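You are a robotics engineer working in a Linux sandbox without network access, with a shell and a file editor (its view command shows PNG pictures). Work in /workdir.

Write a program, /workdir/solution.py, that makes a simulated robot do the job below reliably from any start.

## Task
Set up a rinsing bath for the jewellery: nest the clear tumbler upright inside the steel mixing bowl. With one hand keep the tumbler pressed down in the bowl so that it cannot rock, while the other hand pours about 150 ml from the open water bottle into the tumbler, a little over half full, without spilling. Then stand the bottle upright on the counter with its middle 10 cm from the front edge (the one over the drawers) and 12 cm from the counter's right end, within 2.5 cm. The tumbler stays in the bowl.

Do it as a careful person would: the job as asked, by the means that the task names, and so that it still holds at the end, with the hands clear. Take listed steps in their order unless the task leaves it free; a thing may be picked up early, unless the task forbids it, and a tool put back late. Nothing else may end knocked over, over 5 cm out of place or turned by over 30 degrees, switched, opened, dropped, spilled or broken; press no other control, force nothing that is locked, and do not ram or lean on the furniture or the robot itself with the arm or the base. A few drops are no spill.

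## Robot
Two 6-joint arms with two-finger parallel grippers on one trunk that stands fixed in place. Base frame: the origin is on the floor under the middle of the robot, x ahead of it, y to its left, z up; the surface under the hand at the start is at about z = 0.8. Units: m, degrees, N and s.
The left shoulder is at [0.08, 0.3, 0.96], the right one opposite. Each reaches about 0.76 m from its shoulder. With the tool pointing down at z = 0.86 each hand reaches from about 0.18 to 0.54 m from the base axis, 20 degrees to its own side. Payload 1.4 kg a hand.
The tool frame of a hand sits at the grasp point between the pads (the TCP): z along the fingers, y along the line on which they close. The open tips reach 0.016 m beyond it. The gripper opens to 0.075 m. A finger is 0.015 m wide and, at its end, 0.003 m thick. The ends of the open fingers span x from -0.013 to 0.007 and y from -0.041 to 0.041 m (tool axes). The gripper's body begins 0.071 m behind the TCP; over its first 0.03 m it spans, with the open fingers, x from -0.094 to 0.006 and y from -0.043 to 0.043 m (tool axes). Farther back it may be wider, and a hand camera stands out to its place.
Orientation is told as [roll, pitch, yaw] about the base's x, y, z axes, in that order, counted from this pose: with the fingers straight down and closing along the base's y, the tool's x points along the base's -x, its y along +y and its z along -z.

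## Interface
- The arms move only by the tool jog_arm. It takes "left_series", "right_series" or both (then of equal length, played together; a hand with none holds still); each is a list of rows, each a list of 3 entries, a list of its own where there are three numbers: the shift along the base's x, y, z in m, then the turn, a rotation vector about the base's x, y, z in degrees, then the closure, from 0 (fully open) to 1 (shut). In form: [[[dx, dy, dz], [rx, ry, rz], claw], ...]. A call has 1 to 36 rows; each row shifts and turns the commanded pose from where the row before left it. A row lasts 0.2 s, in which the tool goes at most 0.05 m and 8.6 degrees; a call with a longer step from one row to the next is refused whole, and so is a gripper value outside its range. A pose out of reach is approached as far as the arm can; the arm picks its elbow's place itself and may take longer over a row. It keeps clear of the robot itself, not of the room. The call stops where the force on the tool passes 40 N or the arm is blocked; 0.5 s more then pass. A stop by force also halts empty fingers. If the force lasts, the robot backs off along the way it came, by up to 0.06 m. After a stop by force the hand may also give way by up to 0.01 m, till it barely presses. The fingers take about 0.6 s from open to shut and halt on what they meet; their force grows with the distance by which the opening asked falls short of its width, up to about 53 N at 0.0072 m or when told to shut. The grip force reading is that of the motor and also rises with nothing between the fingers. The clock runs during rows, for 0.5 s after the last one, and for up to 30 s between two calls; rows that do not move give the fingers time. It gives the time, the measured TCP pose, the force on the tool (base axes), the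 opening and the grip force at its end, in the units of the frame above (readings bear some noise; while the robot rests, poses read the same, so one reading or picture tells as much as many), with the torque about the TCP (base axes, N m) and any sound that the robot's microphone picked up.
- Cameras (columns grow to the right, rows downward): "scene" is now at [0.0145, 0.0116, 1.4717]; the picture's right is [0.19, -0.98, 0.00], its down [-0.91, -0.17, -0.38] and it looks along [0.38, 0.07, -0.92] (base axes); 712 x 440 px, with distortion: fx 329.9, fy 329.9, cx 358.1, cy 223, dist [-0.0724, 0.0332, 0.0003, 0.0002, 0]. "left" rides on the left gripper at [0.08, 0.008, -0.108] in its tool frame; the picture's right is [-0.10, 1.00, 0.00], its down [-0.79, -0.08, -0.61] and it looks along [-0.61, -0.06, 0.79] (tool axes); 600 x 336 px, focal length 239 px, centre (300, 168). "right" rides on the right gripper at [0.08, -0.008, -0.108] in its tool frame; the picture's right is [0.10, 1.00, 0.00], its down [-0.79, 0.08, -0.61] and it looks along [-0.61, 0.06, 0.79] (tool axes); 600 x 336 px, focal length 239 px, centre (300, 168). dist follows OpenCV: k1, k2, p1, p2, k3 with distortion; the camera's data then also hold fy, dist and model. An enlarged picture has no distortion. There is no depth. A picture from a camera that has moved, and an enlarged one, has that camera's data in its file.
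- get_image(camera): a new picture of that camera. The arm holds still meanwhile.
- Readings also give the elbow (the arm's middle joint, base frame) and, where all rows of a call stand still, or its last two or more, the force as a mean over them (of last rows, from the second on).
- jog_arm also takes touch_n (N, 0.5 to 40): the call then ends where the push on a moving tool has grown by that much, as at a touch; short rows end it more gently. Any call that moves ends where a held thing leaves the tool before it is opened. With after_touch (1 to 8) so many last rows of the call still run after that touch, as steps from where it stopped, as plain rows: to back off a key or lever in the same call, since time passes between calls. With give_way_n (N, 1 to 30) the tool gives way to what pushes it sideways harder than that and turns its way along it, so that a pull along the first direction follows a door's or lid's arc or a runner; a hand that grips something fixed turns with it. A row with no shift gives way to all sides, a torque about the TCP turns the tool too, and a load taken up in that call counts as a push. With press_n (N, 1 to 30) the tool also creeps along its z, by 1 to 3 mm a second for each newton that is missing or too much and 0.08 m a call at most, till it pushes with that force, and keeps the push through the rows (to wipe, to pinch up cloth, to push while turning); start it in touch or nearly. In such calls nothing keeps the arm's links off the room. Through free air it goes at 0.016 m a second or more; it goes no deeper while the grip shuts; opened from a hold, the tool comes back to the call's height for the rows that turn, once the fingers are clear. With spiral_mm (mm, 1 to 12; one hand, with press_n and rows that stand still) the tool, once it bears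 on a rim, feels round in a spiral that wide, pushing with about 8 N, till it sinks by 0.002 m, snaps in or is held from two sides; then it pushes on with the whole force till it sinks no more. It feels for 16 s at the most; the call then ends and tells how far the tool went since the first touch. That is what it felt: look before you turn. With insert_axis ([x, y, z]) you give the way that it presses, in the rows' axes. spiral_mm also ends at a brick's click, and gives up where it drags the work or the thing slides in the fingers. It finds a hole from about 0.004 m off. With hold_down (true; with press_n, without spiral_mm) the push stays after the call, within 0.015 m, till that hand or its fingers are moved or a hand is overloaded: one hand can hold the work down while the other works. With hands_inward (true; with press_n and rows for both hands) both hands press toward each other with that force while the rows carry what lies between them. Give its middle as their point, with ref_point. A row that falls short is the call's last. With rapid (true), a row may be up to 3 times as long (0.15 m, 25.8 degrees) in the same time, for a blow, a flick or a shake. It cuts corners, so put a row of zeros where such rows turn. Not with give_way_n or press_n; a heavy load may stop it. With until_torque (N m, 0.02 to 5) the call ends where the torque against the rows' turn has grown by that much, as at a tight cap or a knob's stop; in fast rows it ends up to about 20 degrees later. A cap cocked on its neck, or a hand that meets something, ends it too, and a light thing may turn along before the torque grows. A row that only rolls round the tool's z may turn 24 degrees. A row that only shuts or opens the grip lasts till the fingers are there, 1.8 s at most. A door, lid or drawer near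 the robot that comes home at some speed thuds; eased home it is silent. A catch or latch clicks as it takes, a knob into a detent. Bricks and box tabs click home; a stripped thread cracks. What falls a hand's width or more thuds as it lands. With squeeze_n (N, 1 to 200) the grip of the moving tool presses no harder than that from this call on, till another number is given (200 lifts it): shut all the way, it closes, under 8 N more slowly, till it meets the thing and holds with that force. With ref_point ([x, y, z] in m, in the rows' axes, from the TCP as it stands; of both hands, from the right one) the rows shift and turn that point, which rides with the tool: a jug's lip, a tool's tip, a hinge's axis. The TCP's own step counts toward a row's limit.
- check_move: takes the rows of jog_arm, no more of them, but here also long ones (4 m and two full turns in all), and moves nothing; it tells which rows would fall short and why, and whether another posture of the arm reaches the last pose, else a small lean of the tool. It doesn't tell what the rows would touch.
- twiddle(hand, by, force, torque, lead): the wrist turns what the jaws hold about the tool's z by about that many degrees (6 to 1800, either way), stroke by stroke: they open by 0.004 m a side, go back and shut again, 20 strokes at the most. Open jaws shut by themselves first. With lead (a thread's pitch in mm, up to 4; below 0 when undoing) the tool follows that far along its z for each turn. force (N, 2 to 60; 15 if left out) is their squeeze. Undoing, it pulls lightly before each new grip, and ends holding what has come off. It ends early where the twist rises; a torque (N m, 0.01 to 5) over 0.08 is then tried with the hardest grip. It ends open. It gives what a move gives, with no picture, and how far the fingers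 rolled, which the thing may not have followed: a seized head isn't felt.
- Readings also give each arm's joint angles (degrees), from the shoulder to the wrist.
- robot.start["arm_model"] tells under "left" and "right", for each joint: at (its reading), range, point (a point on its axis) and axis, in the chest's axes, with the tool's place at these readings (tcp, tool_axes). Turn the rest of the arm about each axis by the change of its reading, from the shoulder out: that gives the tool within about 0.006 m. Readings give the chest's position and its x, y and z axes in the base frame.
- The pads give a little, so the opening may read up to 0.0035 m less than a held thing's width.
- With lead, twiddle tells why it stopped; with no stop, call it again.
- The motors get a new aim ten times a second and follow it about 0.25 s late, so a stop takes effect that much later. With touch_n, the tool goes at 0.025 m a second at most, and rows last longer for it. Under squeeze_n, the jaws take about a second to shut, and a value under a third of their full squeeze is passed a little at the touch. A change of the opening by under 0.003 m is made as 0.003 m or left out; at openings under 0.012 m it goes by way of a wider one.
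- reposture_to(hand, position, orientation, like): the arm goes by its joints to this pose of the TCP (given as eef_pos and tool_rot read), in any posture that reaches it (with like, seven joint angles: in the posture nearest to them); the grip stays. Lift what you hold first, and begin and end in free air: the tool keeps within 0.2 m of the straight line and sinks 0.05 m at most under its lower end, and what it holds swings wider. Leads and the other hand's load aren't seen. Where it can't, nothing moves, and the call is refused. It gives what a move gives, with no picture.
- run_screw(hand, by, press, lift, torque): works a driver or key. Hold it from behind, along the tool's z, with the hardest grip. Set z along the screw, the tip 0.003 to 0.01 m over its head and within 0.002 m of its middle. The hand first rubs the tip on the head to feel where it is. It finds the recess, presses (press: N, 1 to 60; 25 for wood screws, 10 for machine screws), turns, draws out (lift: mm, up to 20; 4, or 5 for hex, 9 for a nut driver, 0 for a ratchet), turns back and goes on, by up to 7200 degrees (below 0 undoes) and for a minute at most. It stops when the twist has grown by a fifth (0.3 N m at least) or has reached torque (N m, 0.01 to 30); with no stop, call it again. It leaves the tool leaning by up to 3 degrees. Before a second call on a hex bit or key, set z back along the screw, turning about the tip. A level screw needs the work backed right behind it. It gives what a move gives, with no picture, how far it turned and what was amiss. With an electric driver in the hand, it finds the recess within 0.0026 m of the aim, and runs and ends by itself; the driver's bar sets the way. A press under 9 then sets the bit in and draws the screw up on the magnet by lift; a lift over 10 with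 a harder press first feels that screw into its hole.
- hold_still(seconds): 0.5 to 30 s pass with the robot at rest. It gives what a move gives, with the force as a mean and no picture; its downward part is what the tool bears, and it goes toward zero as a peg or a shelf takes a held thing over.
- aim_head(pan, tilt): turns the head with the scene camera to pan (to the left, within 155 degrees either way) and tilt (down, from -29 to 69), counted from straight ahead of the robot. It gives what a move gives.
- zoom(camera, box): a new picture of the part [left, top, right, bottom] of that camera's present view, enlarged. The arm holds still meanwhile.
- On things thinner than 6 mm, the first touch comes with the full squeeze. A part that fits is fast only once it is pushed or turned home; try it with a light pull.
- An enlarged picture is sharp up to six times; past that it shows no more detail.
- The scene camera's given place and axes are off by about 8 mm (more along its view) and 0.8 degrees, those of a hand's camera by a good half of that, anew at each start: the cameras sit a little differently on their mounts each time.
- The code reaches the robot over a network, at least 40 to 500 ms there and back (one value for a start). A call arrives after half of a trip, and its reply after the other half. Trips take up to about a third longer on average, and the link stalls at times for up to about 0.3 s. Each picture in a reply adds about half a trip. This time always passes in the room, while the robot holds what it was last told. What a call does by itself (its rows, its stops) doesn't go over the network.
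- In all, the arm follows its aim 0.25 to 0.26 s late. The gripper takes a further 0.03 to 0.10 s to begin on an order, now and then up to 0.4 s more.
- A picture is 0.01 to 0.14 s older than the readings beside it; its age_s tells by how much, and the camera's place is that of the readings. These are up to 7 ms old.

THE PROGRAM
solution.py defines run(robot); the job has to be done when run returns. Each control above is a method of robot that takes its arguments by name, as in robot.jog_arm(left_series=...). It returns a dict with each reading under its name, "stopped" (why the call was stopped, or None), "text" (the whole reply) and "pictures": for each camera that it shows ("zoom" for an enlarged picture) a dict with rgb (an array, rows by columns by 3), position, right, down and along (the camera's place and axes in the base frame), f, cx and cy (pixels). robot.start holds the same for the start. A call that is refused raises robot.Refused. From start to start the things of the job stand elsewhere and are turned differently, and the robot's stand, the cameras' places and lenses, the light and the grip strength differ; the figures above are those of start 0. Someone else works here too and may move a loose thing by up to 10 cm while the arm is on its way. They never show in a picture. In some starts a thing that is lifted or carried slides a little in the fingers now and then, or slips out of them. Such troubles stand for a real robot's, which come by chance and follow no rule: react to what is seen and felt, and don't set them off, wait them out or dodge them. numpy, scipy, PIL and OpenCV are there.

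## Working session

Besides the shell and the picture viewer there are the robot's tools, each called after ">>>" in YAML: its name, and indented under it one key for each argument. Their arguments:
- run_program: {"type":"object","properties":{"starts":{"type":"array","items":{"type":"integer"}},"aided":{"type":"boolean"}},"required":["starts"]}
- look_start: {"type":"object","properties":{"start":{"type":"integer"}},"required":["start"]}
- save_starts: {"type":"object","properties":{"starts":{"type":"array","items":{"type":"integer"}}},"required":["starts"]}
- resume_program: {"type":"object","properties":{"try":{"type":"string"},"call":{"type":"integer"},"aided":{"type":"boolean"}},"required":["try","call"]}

Start 0 reads:
t: 0.0
left_eef_pos: [0.3966, 0.2998, 0.8862]
left_tool_rot: [0.3, 0.0, -0.5]
left_ft_force: [0.3, -0.6, 0.2]
left_ft_torque: [-0.01, -0.03, -0.01]
left_gripper_width: 0.0749
left_finger_force: 0.0
left_joint angles: [0.2, 26.6, 0.0, 93.1, 60.3, 90.3, -0.3]
left_elbow: [0.1979, 0.2991, 1.1961]
right_eef_pos: [0.3949, -0.301, 0.8857]
right_tool_rot: [0.2, 0.5, 0.1]
right_ft_force: [-1.6, -1.5, -0.5]
right_ft_torque: [0.03, 0.0, -0.03]
right_gripper_width: 0.0749
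right_finger_force: 0.1
right_joint angles: [-0.2, 26.7, 0.0, 93.3, 60.6, 89.8, -0.3]
right_elbow: [0.1991, -0.2998, 1.196]
chest position: [0.0002, 0.0, 0.96]
chest axes: [[1.0, 0.0, 0.0], [0.0, 1.0, 0.0], [0.0, 0.0, 1.0]]
head pan, tilt: [10.8, 67.5]
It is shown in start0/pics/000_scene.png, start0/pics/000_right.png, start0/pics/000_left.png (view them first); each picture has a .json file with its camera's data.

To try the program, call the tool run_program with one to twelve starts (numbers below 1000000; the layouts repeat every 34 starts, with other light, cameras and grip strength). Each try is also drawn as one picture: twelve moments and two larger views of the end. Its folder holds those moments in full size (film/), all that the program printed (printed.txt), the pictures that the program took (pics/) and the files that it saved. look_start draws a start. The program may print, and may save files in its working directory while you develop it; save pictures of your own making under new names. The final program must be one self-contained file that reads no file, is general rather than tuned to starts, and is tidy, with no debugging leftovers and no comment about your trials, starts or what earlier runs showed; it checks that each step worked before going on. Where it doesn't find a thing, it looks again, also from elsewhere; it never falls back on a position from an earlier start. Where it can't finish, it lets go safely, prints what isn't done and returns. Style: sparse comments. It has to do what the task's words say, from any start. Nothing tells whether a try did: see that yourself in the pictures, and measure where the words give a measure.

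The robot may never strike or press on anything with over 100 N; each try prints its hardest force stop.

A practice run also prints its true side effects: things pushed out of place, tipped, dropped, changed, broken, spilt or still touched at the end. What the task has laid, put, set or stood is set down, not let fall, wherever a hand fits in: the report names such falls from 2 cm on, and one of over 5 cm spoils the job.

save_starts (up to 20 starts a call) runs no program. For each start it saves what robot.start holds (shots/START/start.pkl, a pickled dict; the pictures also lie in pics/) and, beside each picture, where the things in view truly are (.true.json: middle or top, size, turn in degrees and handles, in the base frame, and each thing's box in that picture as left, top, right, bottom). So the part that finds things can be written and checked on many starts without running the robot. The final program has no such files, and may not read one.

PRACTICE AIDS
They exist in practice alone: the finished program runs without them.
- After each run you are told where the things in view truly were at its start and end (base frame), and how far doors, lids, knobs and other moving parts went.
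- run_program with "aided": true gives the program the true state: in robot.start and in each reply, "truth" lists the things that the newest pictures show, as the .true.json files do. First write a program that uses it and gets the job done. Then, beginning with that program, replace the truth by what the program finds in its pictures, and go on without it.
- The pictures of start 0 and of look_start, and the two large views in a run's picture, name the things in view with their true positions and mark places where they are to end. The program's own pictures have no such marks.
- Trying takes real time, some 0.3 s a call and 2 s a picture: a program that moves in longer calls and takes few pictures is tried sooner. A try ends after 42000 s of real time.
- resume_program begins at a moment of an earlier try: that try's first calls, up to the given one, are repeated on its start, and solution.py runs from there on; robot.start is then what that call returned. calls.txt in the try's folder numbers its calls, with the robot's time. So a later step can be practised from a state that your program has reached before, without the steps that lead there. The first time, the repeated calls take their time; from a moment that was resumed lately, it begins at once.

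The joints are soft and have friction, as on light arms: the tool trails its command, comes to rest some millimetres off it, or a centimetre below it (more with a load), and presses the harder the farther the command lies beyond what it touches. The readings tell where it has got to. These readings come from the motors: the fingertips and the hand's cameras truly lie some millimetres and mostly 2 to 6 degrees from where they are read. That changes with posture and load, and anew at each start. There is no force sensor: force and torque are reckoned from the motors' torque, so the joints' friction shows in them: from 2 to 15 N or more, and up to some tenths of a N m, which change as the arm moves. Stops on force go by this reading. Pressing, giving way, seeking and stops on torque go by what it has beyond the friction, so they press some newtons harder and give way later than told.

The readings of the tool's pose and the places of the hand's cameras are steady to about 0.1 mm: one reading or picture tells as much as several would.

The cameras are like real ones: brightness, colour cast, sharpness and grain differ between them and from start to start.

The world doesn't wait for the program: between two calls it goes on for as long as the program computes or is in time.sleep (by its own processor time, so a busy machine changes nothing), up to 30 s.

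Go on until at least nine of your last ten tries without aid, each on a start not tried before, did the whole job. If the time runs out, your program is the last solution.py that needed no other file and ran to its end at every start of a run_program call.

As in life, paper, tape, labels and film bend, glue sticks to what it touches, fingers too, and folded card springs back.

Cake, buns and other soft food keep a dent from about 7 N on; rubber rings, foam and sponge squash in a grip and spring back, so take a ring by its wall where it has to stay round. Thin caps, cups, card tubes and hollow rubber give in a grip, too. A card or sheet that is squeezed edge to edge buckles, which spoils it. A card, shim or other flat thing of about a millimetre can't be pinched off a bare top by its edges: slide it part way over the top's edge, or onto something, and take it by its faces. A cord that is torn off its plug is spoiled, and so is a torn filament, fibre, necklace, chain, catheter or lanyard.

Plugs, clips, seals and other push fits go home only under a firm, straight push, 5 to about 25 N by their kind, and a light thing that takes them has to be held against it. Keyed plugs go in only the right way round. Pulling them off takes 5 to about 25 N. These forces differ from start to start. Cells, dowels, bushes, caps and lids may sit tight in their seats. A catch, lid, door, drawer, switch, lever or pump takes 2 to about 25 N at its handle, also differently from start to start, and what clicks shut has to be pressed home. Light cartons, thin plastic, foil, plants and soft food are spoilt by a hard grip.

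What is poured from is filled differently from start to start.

```bash
cd /workdir; ls -laR . | head -50; cat start0/pics/*.json; nproc; free -g; python3 -c "import numpy, scipy, cv2, PIL; print(numpy.__version__, scipy.__version__, cv2.__version__, PIL.__version__)"; python3 --version
```

```text
.:
total 16
drwxr-xr-x  4 agent agent 4096 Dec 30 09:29 .
drwxr-xr-x 22 root  root  4096 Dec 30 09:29 ..
drwxr-xr-x  2 agent agent 4096 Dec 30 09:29 pics
drwxr-xr-x  3 agent agent 4096 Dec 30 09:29 start0

./pics:
total 8
drwxr-xr-x 2 agent agent 4096 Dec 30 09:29 .
drwxr-xr-x 4 agent agent 4096 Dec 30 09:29 ..

./start0:
total 12
drwxr-xr-x 3 agent agent 4096 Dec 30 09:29 .
drwxr-xr-x 4 agent agent 4096 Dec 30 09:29 ..
drwxr-xr-x 2 agent agent 4096 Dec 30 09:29 pics

./start0/pics:
total 1056
drwxr-xr-x 2 agent agent   4096 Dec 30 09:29 .
drwxr-xr-x 3 agent agent   4096 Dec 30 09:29 ..
-rw-r--r-- 1 agent agent    198 Jan  1  1970 000_left.json
-rw-r--r-- 1 agent agent 243546 Jan  1  1970 000_left.png
-rw-r--r-- 1 agent agent    198 Jan  1  1970 000_right.json
-rw-r--r-- 1 agent agent 338945 Jan  1  1970 000_right.png
-rw-r--r-- 1 agent agent    276 Jan  1  1970 000_scene.json
-rw-r--r-- 1 agent agent 473442 Jan  1  1970 000_scene.png
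{"position": [0.3171, 0.3078, 0.9938], "right": [0.1077, 0.9942, 0.0046], "down": [0.7864, -0.088, 0.6114], "along": [0.6083, -0.0623, -0.7912], "f": 239.3, "cx": 300.0, "cy": 168.0, "age_s": 0.073}{"position": [0.3166, -0.3094, 0.9943], "right": [-0.0982, 0.9952, 0.0034], "down": [0.7921, 0.076, 0.6057], "along": [0.6025, 0.0621, -0.7957], "f": 239.3, "cx": 300.0, "cy": 168.0, "age_s": 0.085}{"position": [0.0145, 0.0116, 1.4717], "right": [0.1878, -0.9822, 0.0], "down": [-0.9073, -0.1735, -0.3831], "along": [0.3763, 0.0719, -0.9237], "f": 329.9, "cx": 358.1, "cy": 223.0, "fy": 329.9, "dist": [-0.0724, 0.0332, 0.0003, 0.0002, 0], "model": "radial", "age_s": 0.086}2
               total        used        free      shared  buff/cache   available
Mem:               3           0           3           0           0           3
Swap:              0           0           0
2.3.5 1.16.1 4.12.0 12.3.0
Python 3.13.15
```

View /workdir/start0/pics/000_scene.png

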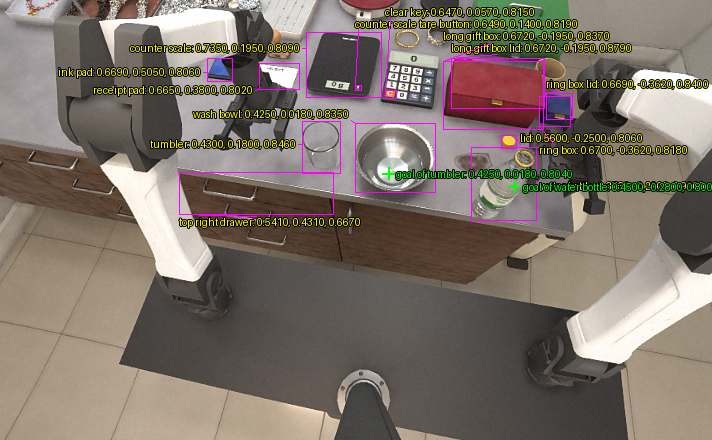

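View /workdir/start0/pics/000_right.png

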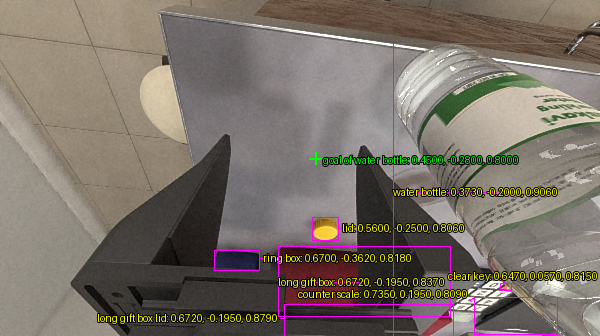

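View /workdir/start0/pics/000_left.png

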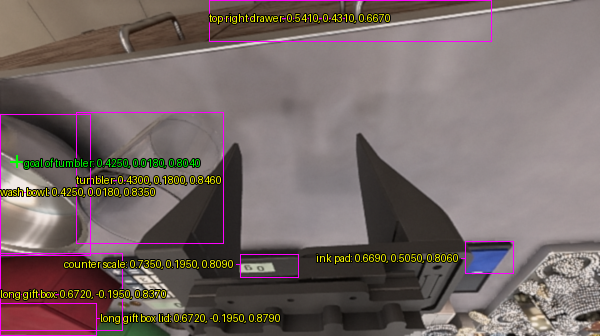

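>>> save_starts:
  starts: [0,1,2,3,4,5,6,7,8,9,10,11,12,13,14,15,16,17,18,19]

```text
shots/0: start.pkl, pics/000_scene.true.json, pics/000_right.true.json, pics/000_left.true.json
shots/1: start.pkl, pics/000_scene.true.json, pics/000_right.true.json, pics/000_left.true.json
shots/2: start.pkl, pics/000_scene.true.json, pics/000_right.true.json, pics/000_left.true.json
shots/3: start.pkl, pics/000_scene.true.json, pics/000_right.true.json, pics/000_left.true.json
shots/4: start.pkl, pics/000_scene.true.json, pics/000_right.true.json, pics/000_left.true.json
shots/5: start.pkl, pics/000_scene.true.json, pics/000_right.true.json, pics/000_left.true.json
shots/6: start.pkl, pics/000_scene.true.json, pics/000_right.true.json, pics/000_left.true.json
shots/7: start.pkl, pics/000_scene.true.json, pics/000_right.true.json, pics/000_left.true.json
shots/8: start.pkl, pics/000_scene.true.json, pics/000_right.true.json, pics/000_left.true.json
shots/9: start.pkl, pics/000_scene.true.json, pics/000_right.true.json, pics/000_left.true.json
shots/10: start.pkl, pics/000_scene.true.json, pics/000_right.true.json, pics/000_left.true.json
shots/11: start.pkl, pics/000_scene.true.json, pics/000_right.true.json, pics/000_left.true.json
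shots/12: start.pkl, pics/000_scene.true.json, pics/000_right.true.json, pics/000_left.true.json
shots/13: start.pkl, pics/000_scene.true.json, pics/000_right.true.json, pics/000_left.true.json
shots/14: start.pkl, pics/000_scene.true.json, pics/000_right.true.json, pics/000_left.true.json
shots/15: start.pkl, pics/000_scene.true.json, pics/000_right.true.json, pics/000_left.true.json
shots/16: start.pkl, pics/000_scene.true.json, pics/000_right.true.json, pics/000_left.true.json
shots/17: start.pkl, pics/000_scene.true.json, pics/000_right.true.json, pics/000_left.true.json
shots/18: start.pkl, pics/000_scene.true.json, pics/000_right.true.json, pics/000_left.true.json
shots/19: start.pkl, pics/000_scene.true.json, pics/000_right.true.json, pics/000_left.true.json
```

```bash
cd /workdir; ls shots/0 shots/0/pics; cat shots/0/pics/000_scene.true.json; echo; python3 -c "
import pickle
d=pickle.load(open('shots/0/start.pkl','rb'))
for k,v in d.items():
    if k=='pictures':
        for c,p in v.items(): print(c,{a:(b.shape if hasattr(b,'shape') and a=='rgb' else b) for a,b in p.items()})
    else: print(k,':',v)
"
```

```text
shots/0:
pics
start.pkl

shots/0/pics:
000_left.json
000_left.png
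000_left.true.json
000_right.json
000_right.png
000_right.true.json
000_scene.json
000_scene.png
000_scene.true.json
{"time_s": 0.0, "things": [{"name": "tumbler", "centre": [0.43, 0.18, 0.846], "size": [0.08, 0.078, 0.092], "yaw": 58.0, "tilt": 0, "foot_top_z": [0.8, 0.892], "box": [302, 121, 340, 173]}, {"name": "wash bowl", "top": [0.425, 0.018, 0.804], "size": [0.059, 0.059], "yaw": -91.0}, {"name": "water bottle", "centre": [0.373, -0.2, 0.906], "size": [0.064, 0.064, 0.213], "yaw": -85.0, "tilt": 0, "foot_top_z": [0.8, 1.013], "box": [471, 147, 536, 220]}, {"name": "counter packing end", "top": [0.49, -0.03, 0.8], "size": [0.66, 0.25], "yaw": -90.0}, {"name": "lid", "centre": [0.56, -0.25, 0.806], "size": [0.032, 0.032, 0.013], "yaw": -90.0, "tilt": 0, "foot_top_z": [0.8, 0.813], "box": [501, 135, 516, 148]}, {"name": "ring box lid", "centre": [0.669, -0.362, 0.84], "handles": [[0.633, -0.362, 0.839]], "moves": "turns", "axis": [0.0, 1.0, 0.0], "pivot": [0.7, -0.362, 0.836], "now": -0.0, "shut_open": [0.0, 100.0], "box": [546, 93, 572, 119]}, {"name": "wash bowl", "centre": [0.425, 0.018, 0.835], "size": [0.17, 0.167, 0.07], "yaw": -91.0, "tilt": 0, "foot_top_z": [0.8, 0.87], "box": [355, 123, 435, 192]}, {"name": "ring box", "centre": [0.67, -0.362, 0.818], "size": [0.06, 0.06, 0.036], "yaw": -90.0, "tilt": 0, "foot_top_z": [0.8, 0.836], "box": [539, 96, 570, 126]}, {"name": "receipt pad", "centre": [0.665, 0.38, 0.802], "size": [0.127, 0.076, 0.005], "yaw": -90.0, "tilt": 0, "foot_top_z": [0.8, 0.805], "box": [259, 63, 299, 89]}, {"name": "top right drawer", "centre": [0.541, 0.431, 0.667], "handles": [[0.337, 0.431, 0.705]], "moves": "slides", "axis": [-1.0, 0.0, 0.0], "now": 0.0, "shut_open": [0.0, 0.36], "box": [179, 172, 333, 214]}, {"name": "long gift box lid",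 "centre": [0.672, -0.195, 0.879], "handles": [[0.607, -0.195, 0.878]], "moves": "turns", "axis": [0.0, 1.0, 0.0], "pivot": [0.729, -0.195, 0.875], "now": -0.0, "shut_open": [0.0, 100.0], "box": [451, 58, 544, 108]}, {"name": "long gift box", "centre": [0.672, -0.195, 0.837], "size": [0.215, 0.115, 0.075], "yaw": -90.0, "tilt": 0, "foot_top_z": [0.8, 0.875], "box": [443, 61, 543, 129]}, {"name": "counter scale tare button", "centre": [0.649, 0.14, 0.819], "handles": [[0.649, 0.14, 0.821]], "moves": "slides", "axis": [0.0, 0.0, -1.0], "now": -0.0, "shut_open": [0.0, 0.002], "box": [355, 85, 361, 90]}, {"name": "ink pad", "centre": [0.669, 0.505, 0.806], "size": [0.11, 0.072, 0.012], "yaw": -90.0, "tilt": 0, "foot_top_z": [0.8, 0.812], "box": [207, 58, 232, 81]}, {"name": "clear key", "centre": [0.647, 0.057, 0.815], "handles": [[0.647, 0.057, 0.817]], "moves": "slides", "axis": [0.0, 0.0, -1.0], "now": -0.0, "shut_open": [0.0, 0.002], "box": [385, 90, 396, 98]}, {"name": "counter scale", "centre": [0.735, 0.195, 0.809], "size": [0.17, 0.22, 0.018], "yaw": -90.0, "tilt": 0, "foot_top_z": [0.8, 0.818], "box": [306, 32, 381, 97]}]}
stopped : None
text : t: 0.0
left_eef_pos: [0.3966, 0.2998, 0.8862]
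left_tool_rot: [0.3, 0.0, -0.5]
left_ft_force: [0.3, -0.6, 0.2]
left_ft_torque: [-0.01, -0.03, -0.01]
left_gripper_width: 0.0749
left_finger_force: 0.0
left_joint angles: [0.2, 26.6, 0.0, 93.1, 60.3, 90.3, -0.3]
left_elbow: [0.1979, 0.2991, 1.1961]
right_eef_pos: [0.3949, -0.301, 0.8857]
right_tool_rot: [0.2, 0.5, 0.1]
right_ft_force: [-1.6, -1.5, -0.5]
right_ft_torque: [0.03, 0.0, -0.03]
right_gripper_width: 0.0749
right_finger_force: 0.1
right_joint angles: [-0.2, 26.7, 0.0, 93.3, 60.6, 89.8, -0.3]
right_elbow: [0.1991, -0.2998, 1.196]
chest position: [0.0002, 0.0, 0.96]
chest axes: [[1.0, 0.0, 0.0], [0.0, 1.0, 0.0], [0.0, 0.0, 1.0]]
head pan, tilt: [10.8, 67.5]
t : 0.0
left_eef_pos : [0.3966, 0.2998, 0.8862]
left_tool_rot : [0.3, 0.0, -0.5]
left_ft_force : [0.3, -0.6, 0.2]
left_ft_torque : [-0.01, -0.03, -0.01]
left_gripper_width : 0.0749
left_finger_force : 0.0
left_joint angles : [0.2, 26.6, 0.0, 93.1, 60.3, 90.3, -0.3]
left_elbow : [0.1979, 0.2991, 1.1961]
right_eef_pos : [0.3949, -0.301, 0.8857]
right_tool_rot : [0.2, 0.5, 0.1]
right_ft_force : [-1.6, -1.5, -0.5]
right_ft_torque : [0.03, 0.0, -0.03]
right_gripper_width : 0.0749
right_finger_force : 0.1
right_joint angles : [-0.2, 26.7, 0.0, 93.3, 60.6, 89.8, -0.3]
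right_elbow : [0.1991, -0.2998, 1.196]
chest position : [0.0002, 0.0, 0.96]
chest axes : [[1.0, 0.0, 0.0], [0.0, 1.0, 0.0], [0.0, 0.0, 1.0]]
head pan, tilt : [10.8, 67.5]
scene {'position': array([0.0145, 0.0116, 1.4717]), 'right': array([ 0.1878, -0.9822,  0.    ]), 'down': array([-0.9073, -0.1735, -0.3831]), 'along': array([ 0.3763,  0.0719, -0.9237]), 'f': 329.9, 'cx': 358.1, 'cy': 223.0, 'fy': 329.9, 'dist': array([-0.0724,  0.0332,  0.0003,  0.0002,  0.    ]), 'model': 'radial', 'age_s': 0.086, 'rgb': (440, 712, 3)}
right {'position': array([ 0.3166, -0.3094,  0.9943]), 'right': array([-0.0982,  0.9952,  0.0034]), 'down': array([0.7921, 0.076 , 0.6057]), 'along': array([ 0.6025,  0.0621, -0.7957]), 'f': 239.3, 'cx': 300.0, 'cy': 168.0, 'age_s': 0.085, 'rgb': (336, 600, 3)}
left {'position': array([0.3171, 0.3078, 0.9938]), 'right': array([0.1077, 0.9942, 0.0046]), 'down': array([ 0.7864, -0.088 ,  0.6114]), 'along': array([ 0.6083, -0.0623, -0.7912]), 'f': 239.3, 'cx': 300.0, 'cy': 168.0, 'age_s': 0.073, 'rgb': (336, 600, 3)}
arm_model : {'left': {'at': [0.21, 26.63, 0.0, 93.1, 60.32, 90.26, -0.34], 'range': [[-148.0, 173.0], [-88.0, 118.0], [0.0, 0.0], [2.0, 175.0], [-88.0, 88.0], [2.0, 178.0], [-118.0, 118.0]], 'point': [[0.06, 0.3, -0.0409], [0.08, 0.2999, 0.0], [0.08, 0.2999, 0.0], [0.1983, 0.2995, 0.236], [0.4408, 0.2986, 0.1666], [0.4803, 0.2985, 0.0926], [0.4407, 0.2988, 0.0573]], 'axis': [[0.0, 0.0, -1.0], [0.0037, 1.0, 0.0], [0.0, 0.0, 0.0], [0.0037, 1.0, 0.0], [0.0037, 1.0, 0.0], [1.0, -0.0037, -0.0008], [0.0008, -0.0046, 1.0]], 'slides': [False, False, False, False, False, False, False], 'tcp': [0.3966, 0.2998, -0.0737], 'tool_axes': [[-1.0, 0.0095, 0.0008], [0.0095, 0.9999, 0.0046], [-0.0008, 0.0046, -1.0]]}, 'right': {'at': [-0.21, 26.68, 0.0, 93.26, 60.56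, 89.85, -0.28], 'range': [[-148.0, 173.0], [-88.0, 118.0], [0.0, 0.0], [2.0, 175.0], [-88.0, 88.0], [2.0, 178.0], [-118.0, 118.0]], 'point': [[0.06, -0.3, -0.0409], [0.08, -0.3, 0.0], [0.08, -0.3, 0.0], [0.1985, -0.3005, 0.2359], [0.4408, -0.3014, 0.1656], [0.4796, -0.3015, 0.0913], [0.4398, -0.3013, 0.0563]], 'axis': [[0.0, 0.0, 1.0], [0.0036, 1.0, 0.0], [0.0, 0.0, 0.0], [0.0036, 1.0, 0.0], [0.0036, 1.0, 0.0], [-1.0, 0.0036, 0.0087], [-0.0087, 0.0027, -1.0]], 'slides': [False, False, False, False, False, False, False], 'tcp': [0.3947, -0.301, -0.0743], 'tool_axes': [[-1.0, -0.0013, 0.0087], [-0.0013, 1.0, 0.0027], [-0.0087, 0.0027, -1.0]]}}
```

>>> save_starts:
  starts: [20,21,22,23,24,25,26,27,28,29,30,31,32,33]

```text
shots/20: start.pkl, pics/000_scene.true.json, pics/000_right.true.json, pics/000_left.true.json
shots/21: start.pkl, pics/000_scene.true.json, pics/000_right.true.json, pics/000_left.true.json
shots/22: start.pkl, pics/000_scene.true.json, pics/000_right.true.json, pics/000_left.true.json
shots/23: start.pkl, pics/000_scene.true.json, pics/000_right.true.json, pics/000_left.true.json
shots/24: start.pkl, pics/000_scene.true.json, pics/000_right.true.json, pics/000_left.true.json
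shots/25: start.pkl, pics/000_scene.true.json, pics/000_right.true.json, pics/000_left.true.json
shots/26: start.pkl, pics/000_scene.true.json, pics/000_right.true.json, pics/000_left.true.json
shots/27: start.pkl, pics/000_scene.true.json, pics/000_right.true.json, pics/000_left.true.json
shots/28: start.pkl, pics/000_scene.true.json, pics/000_right.true.json, pics/000_left.true.json
shots/29: start.pkl, pics/000_scene.true.json, pics/000_right.true.json, pics/000_left.true.json
shots/30: start.pkl, pics/000_scene.true.json, pics/000_right.true.json, pics/000_left.true.json
shots/31: start.pkl, pics/000_scene.true.json, pics/000_right.true.json, pics/000_left.true.json
shots/32: start.pkl, pics/000_scene.true.json, pics/000_right.true.json, pics/000_left.true.json
shots/33: start.pkl, pics/000_scene.true.json, pics/000_right.true.json, pics/000_left.true.json
```

```bash
cd /workdir; mkdir -p dev view; cat > dev/summ.py <<'E'
import pickle,json,numpy as np
for s in range(34):
    d=pickle.load(open(f'shots/{s}/start.pkl','rb'))
    T={}
    for c in ['scene','left','right']:
        for t in json.load(open(f'shots/{s}/pics/000_{c}.true.json'))['things']:
            k=t['name']+('_top' if 'top' in t else '')
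            T.setdefault(k,t)
    def f(n):
        t=T.get(n)
        if not t: return None
        return (t.get('centre',t.get('top')),t['size'],t['yaw']) if n.endswith('top') else (t['centre'],t['size'])
    print(s,'T',f('tumbler'),'B',f('wash bowl'),'W',f('water bottle'))
    print('    C',f('counter packing end_top'),'lid',T.get('lid',{}).get('centre'),'L',d['left_eef_pos'],'R',d['right_eef_pos'],d['head pan, tilt'],d['chest position'])
E
python3 dev/summ.py
python3 - <<'E'
from PIL import Image
for k in range(3):
    W=Image.new('RGB',(712*3,300*4))
    for i in range(12):
        s=k*12+i
        if s>33: break
        W.paste(Image.open(f'/workdir/shots/{s}/pics/000_scene.png').crop((0,0,712,300)),((i%3)*712,(i//3)*300))
    W.save(f'/workdir/view/m{k}.png')
E
```

```text
0 T ([0.43, 0.18, 0.846], [0.08, 0.078, 0.092]) B ([0.425, 0.018, 0.835], [0.17, 0.167, 0.07]) W ([0.373, -0.2, 0.906], [0.064, 0.064, 0.213])
    C ([0.49, -0.03, 0.8], [0.66, 0.25], -90.0) lid [0.56, -0.25, 0.806] L [0.3966, 0.2998, 0.8862] R [0.3949, -0.301, 0.8857] [10.8, 67.5] [0.0002, 0.0, 0.96]
1 T ([0.462, 0.273, 0.846], [0.08, 0.078, 0.092]) B ([0.434, 0.017, 0.835], [0.17, 0.167, 0.07]) W ([0.458, -0.214, 0.906], [0.064, 0.064, 0.213])Traceback (most recent call last):
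  File "/workdir/dev/summ.py", line 14, in <module>
    print('    C',f('counter packing end_top'),'lid',T.get('lid',{}).get('centre'),'L',d['left_eef_pos'],'R',d['right_eef_pos'],d['head pan, tilt'],d['chest position'])
                                                                                                                                ~^^^^^^^^^^^^^^^^^^
KeyError: 'head pan, tilt'
```

View /workdir/view/m0.png

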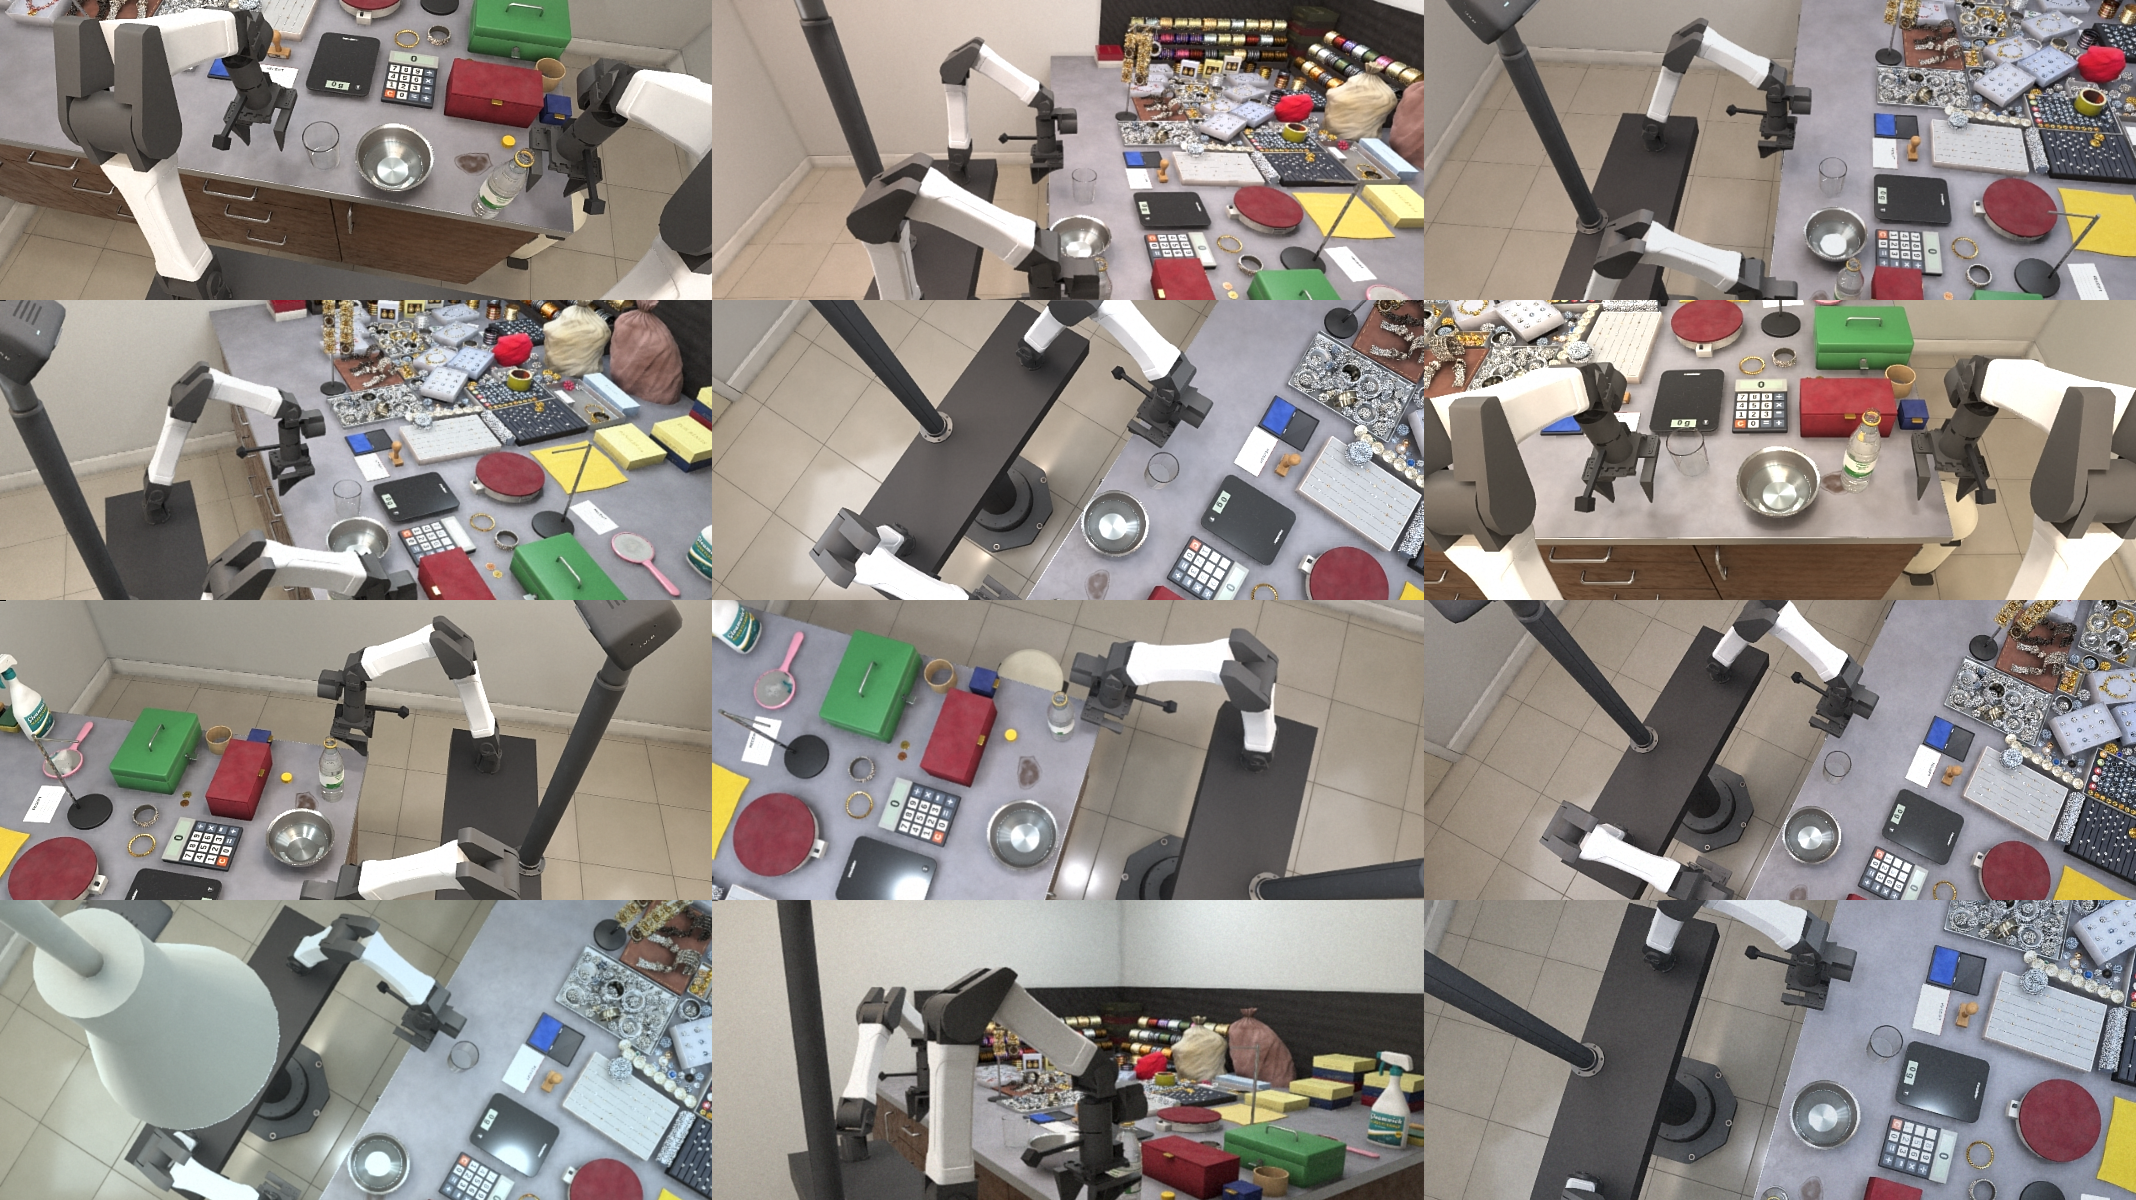

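```bash
cd /workdir; cat > dev/summ.py <<'E'
import pickle,json,numpy as np
for s in range(34):
    d=pickle.load(open(f'shots/{s}/start.pkl','rb'))
    T={}
    for c in ['scene','left','right']:
        for t in json.load(open(f'shots/{s}/pics/000_{c}.true.json'))['things']:
            k=t['name']+('_top' if 'top' in t else '')
            T.setdefault(k,t)
    def f(n):
        t=T.get(n)
        if not t: return None
        return (t.get('centre',t.get('top')),t['yaw']) if n.endswith('top') else (t['centre'])
    p=d['pictures']['scene']
    print(s,'T',f('tumbler'),'B',f('wash bowl'),'W',f('water bottle'),'C',f('counter packing end_top'),'lid',T.get('lid',{}).get('centre'))
    print('     L',d['left_eef_pos'],'R',d['right_eef_pos'],d.get('head pan, tilt'),'cam',p['position'],p['f'],p['rgb'].shape, d['pictures']['left']['f'],d['pictures']['left']['rgb'].shape, 'dist' in d['pictures']['left'], d['chest position'][2])
E
python3 dev/summ.py
```

```text
0 T [0.43, 0.18, 0.846] B [0.425, 0.018, 0.835] W [0.373, -0.2, 0.906] C ([0.49, -0.03, 0.8], -90.0) lid [0.56, -0.25, 0.806]
     L [0.3966, 0.2998, 0.8862] R [0.3949, -0.301, 0.8857] [10.8, 67.5] cam [0.0145 0.0116 1.4717] 329.9 (440, 712, 3) 239.3 (336, 600, 3) False 0.96
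1 T [0.462, 0.273, 0.846] B [0.434, 0.017, 0.835] W [0.458, -0.214, 0.906] C ([0.49, -0.03, 0.8], -90.0) lid [0.56, -0.25, 0.806]
     L [0.3053, 0.2995, 0.885] R [0.3064, -0.3017, 0.8843] None cam [ 0.3747 -0.7344  1.566 ] 383.9 (440, 712, 3) 239.3 (336, 600, 3) False 0.9599
2 T [0.599, 0.223, 0.846] B [0.613, 0.015, 0.835] W [0.647, -0.165, 0.906] C ([0.59, -0.03, 0.8], -90.0) lid [0.66, -0.25, 0.806]
     L [0.3935, 0.2992, 0.888] R [0.3966, -0.2978, 0.8841] None cam [ 0.5329 -0.7986  1.9915] 529.4 (440, 712, 3) 239.3 (336, 600, 3) False 0.96
3 T [0.575, 0.205, 0.846] B [0.546, 0.032, 0.835] W [0.443, -0.146, 0.906] C None lid [0.61, -0.25, 0.806]
     L [0.3986, 0.2994, 0.8859] R [0.3979, -0.2998, 0.8844] None cam [ 0.2047 -0.9013  1.8917] 546.3 (440, 712, 3) 239.3 (336, 600, 3) False 0.9601
4 T [0.516, 0.216, 0.846] B [0.487, 0.033, 0.835] W [0.481, -0.231, 0.906] C ([0.54, 0.02, 0.8], -90.0) lid [0.61, -0.2, 0.806]
     L [0.3966, 0.2991, 0.8849] R [0.3063, -0.3025, 0.8846] None cam [ 0.4744 -0.155   1.8961] 411.2 (440, 712, 3) 239.3 (336, 600, 3) False 0.9601
5 T [0.53, 0.209, 0.846] B [0.446, 0.013, 0.835] W [0.485, -0.154, 0.906] C ([0.49, 0.02, 0.8], -90.0) lid [0.56, -0.2, 0.806]
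     L [0.3968, 0.3003, 0.8858] R [0.3977, -0.3013, 0.8845] [-0.2, 61.6] cam [ 2.3800e-02 -2.0000e-04  1.4785e+00] 371.8 (440, 712, 3) 239.3 (336, 600, 3) False 0.9601
6 T [0.452, 0.27, 0.846] B [0.511, 0.031, 0.835] W [0.472, -0.168, 0.906] C ([0.54, 0.02, 0.8], -90.0) lid [0.61, -0.2, 0.806]
     L [0.3025, 0.3001, 0.8913] R [0.3965, -0.3003, 0.8847] None cam [0.2494 0.8007 1.9788] 546.3 (440, 712, 3) 239.3 (336, 600, 3) False 0.9601
7 T [0.515, 0.298, 0.846] B [0.54, 0.044, 0.835] W [0.538, -0.251, 0.906] C ([0.59, 0.02, 0.8], -90.0) lid [0.66, -0.2, 0.806]
     L [0.2959, 0.5693, 0.8887] R [0.3938, -0.3005, 0.8846] None cam [0.3775 0.1769 1.9909] 479.6 (440, 712, 3) 239.3 (336, 600, 3) False 0.9601
8 T [0.517, 0.18, 0.846] B [0.539, -0.04, 0.835] W [0.494, -0.305, 0.906] C ([0.59, -0.08, 0.8], -90.0) lid [0.66, -0.3, 0.806]
     L [0.3982, 0.2998, 0.8845] R [0.3048, -0.2978, 0.8844] None cam [ 0.528  -0.2184  1.925 ] 373.9 (440, 712, 3) 239.3 (336, 600, 3) False 0.96
9 T [0.592, 0.301, 0.846] B [0.54, -0.076, 0.835] W [0.517, -0.257, 0.906] C ([0.59, -0.03, 0.8], -90.0) lid [0.66, -0.25, 0.806]
     L [0.3988, 0.2982, 0.885] R [0.3067, -0.3023, 0.8847] None cam [ 0.512  -0.1181  2.281 ] 518.6 (440, 712, 3) 239.3 (336, 600, 3) False 0.9601
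10 T [0.508, 0.323, 0.846] B None W [0.475, -0.218, 0.906] C ([0.54, 0.02, 0.8], -90.0) lid [0.61, -0.2, 0.806]
     L [0.2794, 0.5823, 0.8814] R [0.3049, -0.3003, 0.8845] None cam [-0.1723 -1.0184  1.2722] 546.3 (440, 712, 3) 239.3 (336, 600, 3) False 0.96
11 T [0.658, 0.233, 0.846] B [0.562, 0.024, 0.835] W [0.502, -0.204, 0.906] C ([0.59, -0.03, 0.8], -90.0) lid [0.66, -0.25, 0.806]
     L [0.3972, 0.3024, 0.8862] R [0.3978, -0.3027, 0.8858] None cam [ 0.5075 -0.1202  1.917 ] 437.4 (440, 712, 3) 239.3 (336, 600, 3) False 0.96
12 T [0.492, 0.326, 0.846] B [0.516, 0.03, 0.835] W [0.45, -0.231, 0.906] C ([0.54, 0.02, 0.8], -90.0) lid [0.61, -0.2, 0.806]
     L [0.2817, 0.5746, 0.8922] R [0.3066, -0.3, 0.8847] None cam [ 0.385  -0.2459  1.9317] 405.3 (440, 712, 3) 239.3 (336, 600, 3) False 0.96
13 T [0.515, 0.286, 0.846] B [0.521, -0.029, 0.835] W [0.453, -0.265, 0.906] C ([0.54, -0.03, 0.8], -90.0) lid [0.61, -0.25, 0.806]
     L [0.3081, 0.5555, 0.8881] R [0.3068, -0.3012, 0.8846] [0.7, 48.7] cam [3.910e-02 1.100e-03 1.496e+00] 380.1 (440, 712, 3) 239.3 (336, 600, 3) False 0.9601
14 T [0.649, 0.154, 0.846] B [0.616, -0.016, 0.835] W [0.573, -0.247, 0.906] C ([0.59, -0.08, 0.8], -90.0) lid [0.66, -0.3, 0.806]
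     L [0.398, 0.298, 0.8852] R [0.3942, -0.2995, 0.8843] [-7.8, 55.1] cam [ 0.0313 -0.0107  1.4869] 361.3 (440, 712, 3) 239.3 (336, 600, 3) False 0.9602
15 T [0.473, 0.353, 0.846] B None W [0.441, -0.09, 0.906] C ([0.54, 0.02, 0.8], -90.0) lid [0.61, -0.2, 0.806]
     L [0.2554, 0.5952, 0.8874] R [0.3978, -0.2993, 0.8843] None cam [0.4363 0.0101 2.0077] 348.8 (440, 712, 3) 239.3 (336, 600, 3) False 0.9601
16 T [0.553, 0.12, 0.846] B [0.498, -0.064, 0.835] W [0.454, -0.275, 0.906] C ([0.54, -0.08, 0.8], -90.0) lid [0.61, -0.3, 0.806]
     L [0.396, 0.3003, 0.8865] R [0.3067, -0.3003, 0.8846] None cam [0.5537 0.8506 1.8995] 546.3 (440, 712, 3) 239.3 (336, 600, 3) False 0.9598
17 T [0.482, 0.223, 0.846] B [0.434, -0.087, 0.835] W [0.487, -0.286, 0.906] C ([0.49, -0.03, 0.8], -90.0) lid [0.56, -0.25, 0.806]
     L [0.3966, 0.3014, 0.8855] R [0.3062, -0.3023, 0.8843] None cam [0.4416 0.3245 1.8397] 505.6 (440, 712, 3) 239.3 (336, 600, 3) False 0.9599
18 T [0.55, 0.162, 0.846] B [0.602, -0.089, 0.835] W [0.52, -0.299, 0.906] C ([0.59, -0.08, 0.8], -90.0) lid [0.66, -0.3, 0.806]
     L [0.3984, 0.2995, 0.8852] R [0.3057, -0.2982, 0.8846] None cam [ 0.1269 -0.6076  1.6494] 446.1 (440, 712, 3) 239.3 (336, 600, 3) False 0.96
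19 T [0.498, 0.253, 0.846] B [0.476, 0.015, 0.835] W [0.529, -0.226, 0.906] C ([0.54, 0.02, 0.8], -90.0) lid [0.61, -0.2, 0.806]
     L [0.3955, 0.3027, 0.8886] R [0.3978, -0.3006, 0.8843] None cam [ 0.6676 -0.7353  1.4444] 373.5 (440, 712, 3) 239.3 (336, 600, 3) False 0.9597
20 T [0.583, 0.274, 0.846] B [0.584, 0.008, 0.835] W [0.517, -0.232, 0.906] C ([0.59, -0.03, 0.8], -90.0) lid [0.66, -0.25, 0.806]
     L [0.3991, 0.3001, 0.8845] R [0.3072, -0.2975, 0.8843] None cam [ 0.542  -0.2733  1.8888] 366.5 (440, 712, 3) 239.3 (336, 600, 3) False 0.96
21 T [0.491, 0.106, 0.846] B [0.515, -0.082, 0.835] W [0.468, -0.236, 0.906] C ([0.54, -0.08, 0.8], -90.0) lid [0.61, -0.3, 0.806]
     L [0.3982, 0.299, 0.8861] R [0.3084, -0.2981, 0.8848] None cam [ 0.4516 -0.2921  1.9035] 411.3 (440, 712, 3) 239.3 (336, 600, 3) False 0.96
22 T [0.596, 0.095, 0.846] B [0.477, -0.075, 0.835] W [0.519, -0.296, 0.906] C ([0.54, -0.08, 0.8], -90.0) lid [0.61, -0.3, 0.806]
     L [0.3979, 0.2975, 0.8847] R [0.3033, -0.3, 0.8841] None cam [ 0.5555 -0.2412  2.2634] 546.3 (440, 712, 3) 239.3 (336, 600, 3) False 0.9601
23 T [0.398, 0.156, 0.846] B [0.438, -0.071, 0.835] W [0.441, -0.275, 0.906] C ([0.49, -0.08, 0.8], -90.0) lid [0.56, -0.3, 0.806]
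     L [0.3988, 0.3026, 0.8865] R [0.3084, -0.3006, 0.885] None cam [0.5671 0.19   1.8886] 546.3 (440, 712, 3) 239.3 (336, 600, 3) False 0.9601
24 T [0.386, 0.196, 0.846] B [0.415, -0.014, 0.835] W [0.45, -0.299, 0.906] C ([0.49, -0.03, 0.8], -90.0) lid [0.56, -0.25, 0.806]
     L [0.3979, 0.303, 0.886] R [0.3073, -0.3023, 0.8845] None cam [0.3311 0.2666 1.8758] 495.0 (440, 712, 3) 239.3 (336, 600, 3) False 0.9598
25 T [0.587, 0.323, 0.846] B None W [0.48, -0.26, 0.906] C ([0.54, 0.02, 0.8], -90.0) lid [0.61, -0.2, 0.806]
     L [0.2812, 0.5754, 0.8936] R [0.3043, -0.3019, 0.8844] None cam [0.2296 0.2107 1.9766] 546.3 (440, 712, 3) 239.3 (336, 600, 3) False 0.9599
26 T [0.458, 0.252, 0.846] B [0.554, 0.026, 0.835] W [0.591, -0.205, 0.906] C ([0.54, -0.08, 0.8], -90.0) lid [0.61, -0.3, 0.806]
     L [0.3062, 0.2991, 0.8862] R [0.398, -0.3, 0.8854] None cam [ 0.3243 -1.0771  1.7604] 546.3 (440, 712, 3) 239.3 (336, 600, 3) False 0.96
27 T [0.404, 0.202, 0.846] B [0.437, 0.024, 0.835] W [0.555, -0.168, 0.906] C ([0.49, -0.03, 0.8], -90.0) lid [0.56, -0.25, 0.806]
     L [0.3976, 0.2998, 0.8844] R [0.398, -0.303, 0.8842] None cam [0.1196 0.0466 1.877 ] 546.3 (440, 712, 3) 239.3 (336, 600, 3) False 0.96
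28 T [0.553, 0.278, 0.846] B [0.527, -0.002, 0.835] W [0.481, -0.228, 0.906] C None lid [0.61, -0.25, 0.806]
     L [0.3978, 0.2998, 0.8853] R [0.3063, -0.3001, 0.8844] None cam [-0.0019  1.1243  1.2876] 546.3 (440, 712, 3) 239.3 (336, 600, 3) False 0.9601
29 T [0.626, 0.223, 0.846] B [0.541, 0.05, 0.835] W [0.545, -0.238, 0.906] C ([0.59, 0.02, 0.8], -90.0) lid [0.66, -0.2, 0.806]
     L [0.3979, 0.301, 0.8848] R [0.3975, -0.3007, 0.8844] None cam [ 0.4759 -0.2792  2.2245] 546.3 (440, 712, 3) 239.3 (336, 600, 3) False 0.96
30 T [0.535, 0.217, 0.846] B [0.483, 0.029, 0.835] W [0.389, -0.273, 0.906] C ([0.49, -0.08, 0.8], -90.0) lid [0.56, -0.3, 0.806]
     L [0.3989, 0.3008, 0.8848] R [0.4984, -0.2992, 0.8787] None cam [0.2501 0.1796 1.9033] 484.5 (440, 712, 3) 239.3 (336, 600, 3) False 0.96
31 T [0.554, 0.156, 0.846] B [0.472, -0.103, 0.835] W [0.439, -0.275, 0.906] C ([0.54, -0.03, 0.8], -90.0) lid [0.61, -0.25, 0.806]
     L [0.3982, 0.2988, 0.8842] R [0.3037, -0.2998, 0.8843] None cam [ 0.0749 -0.7197  2.0058] 546.3 (440, 712, 3) 239.3 (336, 600, 3) False 0.9603
32 T [0.458, 0.15, 0.846] B [0.484, -0.03, 0.835] W [0.493, -0.192, 0.906] C ([0.49, -0.08, 0.8], -90.0) lid [0.56, -0.3, 0.806]
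     L [0.3978, 0.2993, 0.8855] R [0.3978, -0.299, 0.8846] None cam [ 0.5283 -0.5333  2.177 ] 528.0 (440, 712, 3) 239.3 (336, 600, 3) False 0.9599
33 T [0.58, 0.135, 0.846] B [0.464, -0.022, 0.835] W [0.432, -0.183, 0.906] C None lid [0.61, -0.25, 0.806]
     L [0.3973, 0.2979, 0.8857] R [0.397, -0.301, 0.8844] None cam [ 0.5213 -0.124   2.2687] 546.3 (440, 712, 3) 239.3 (336, 600, 3) False 0.9601
```

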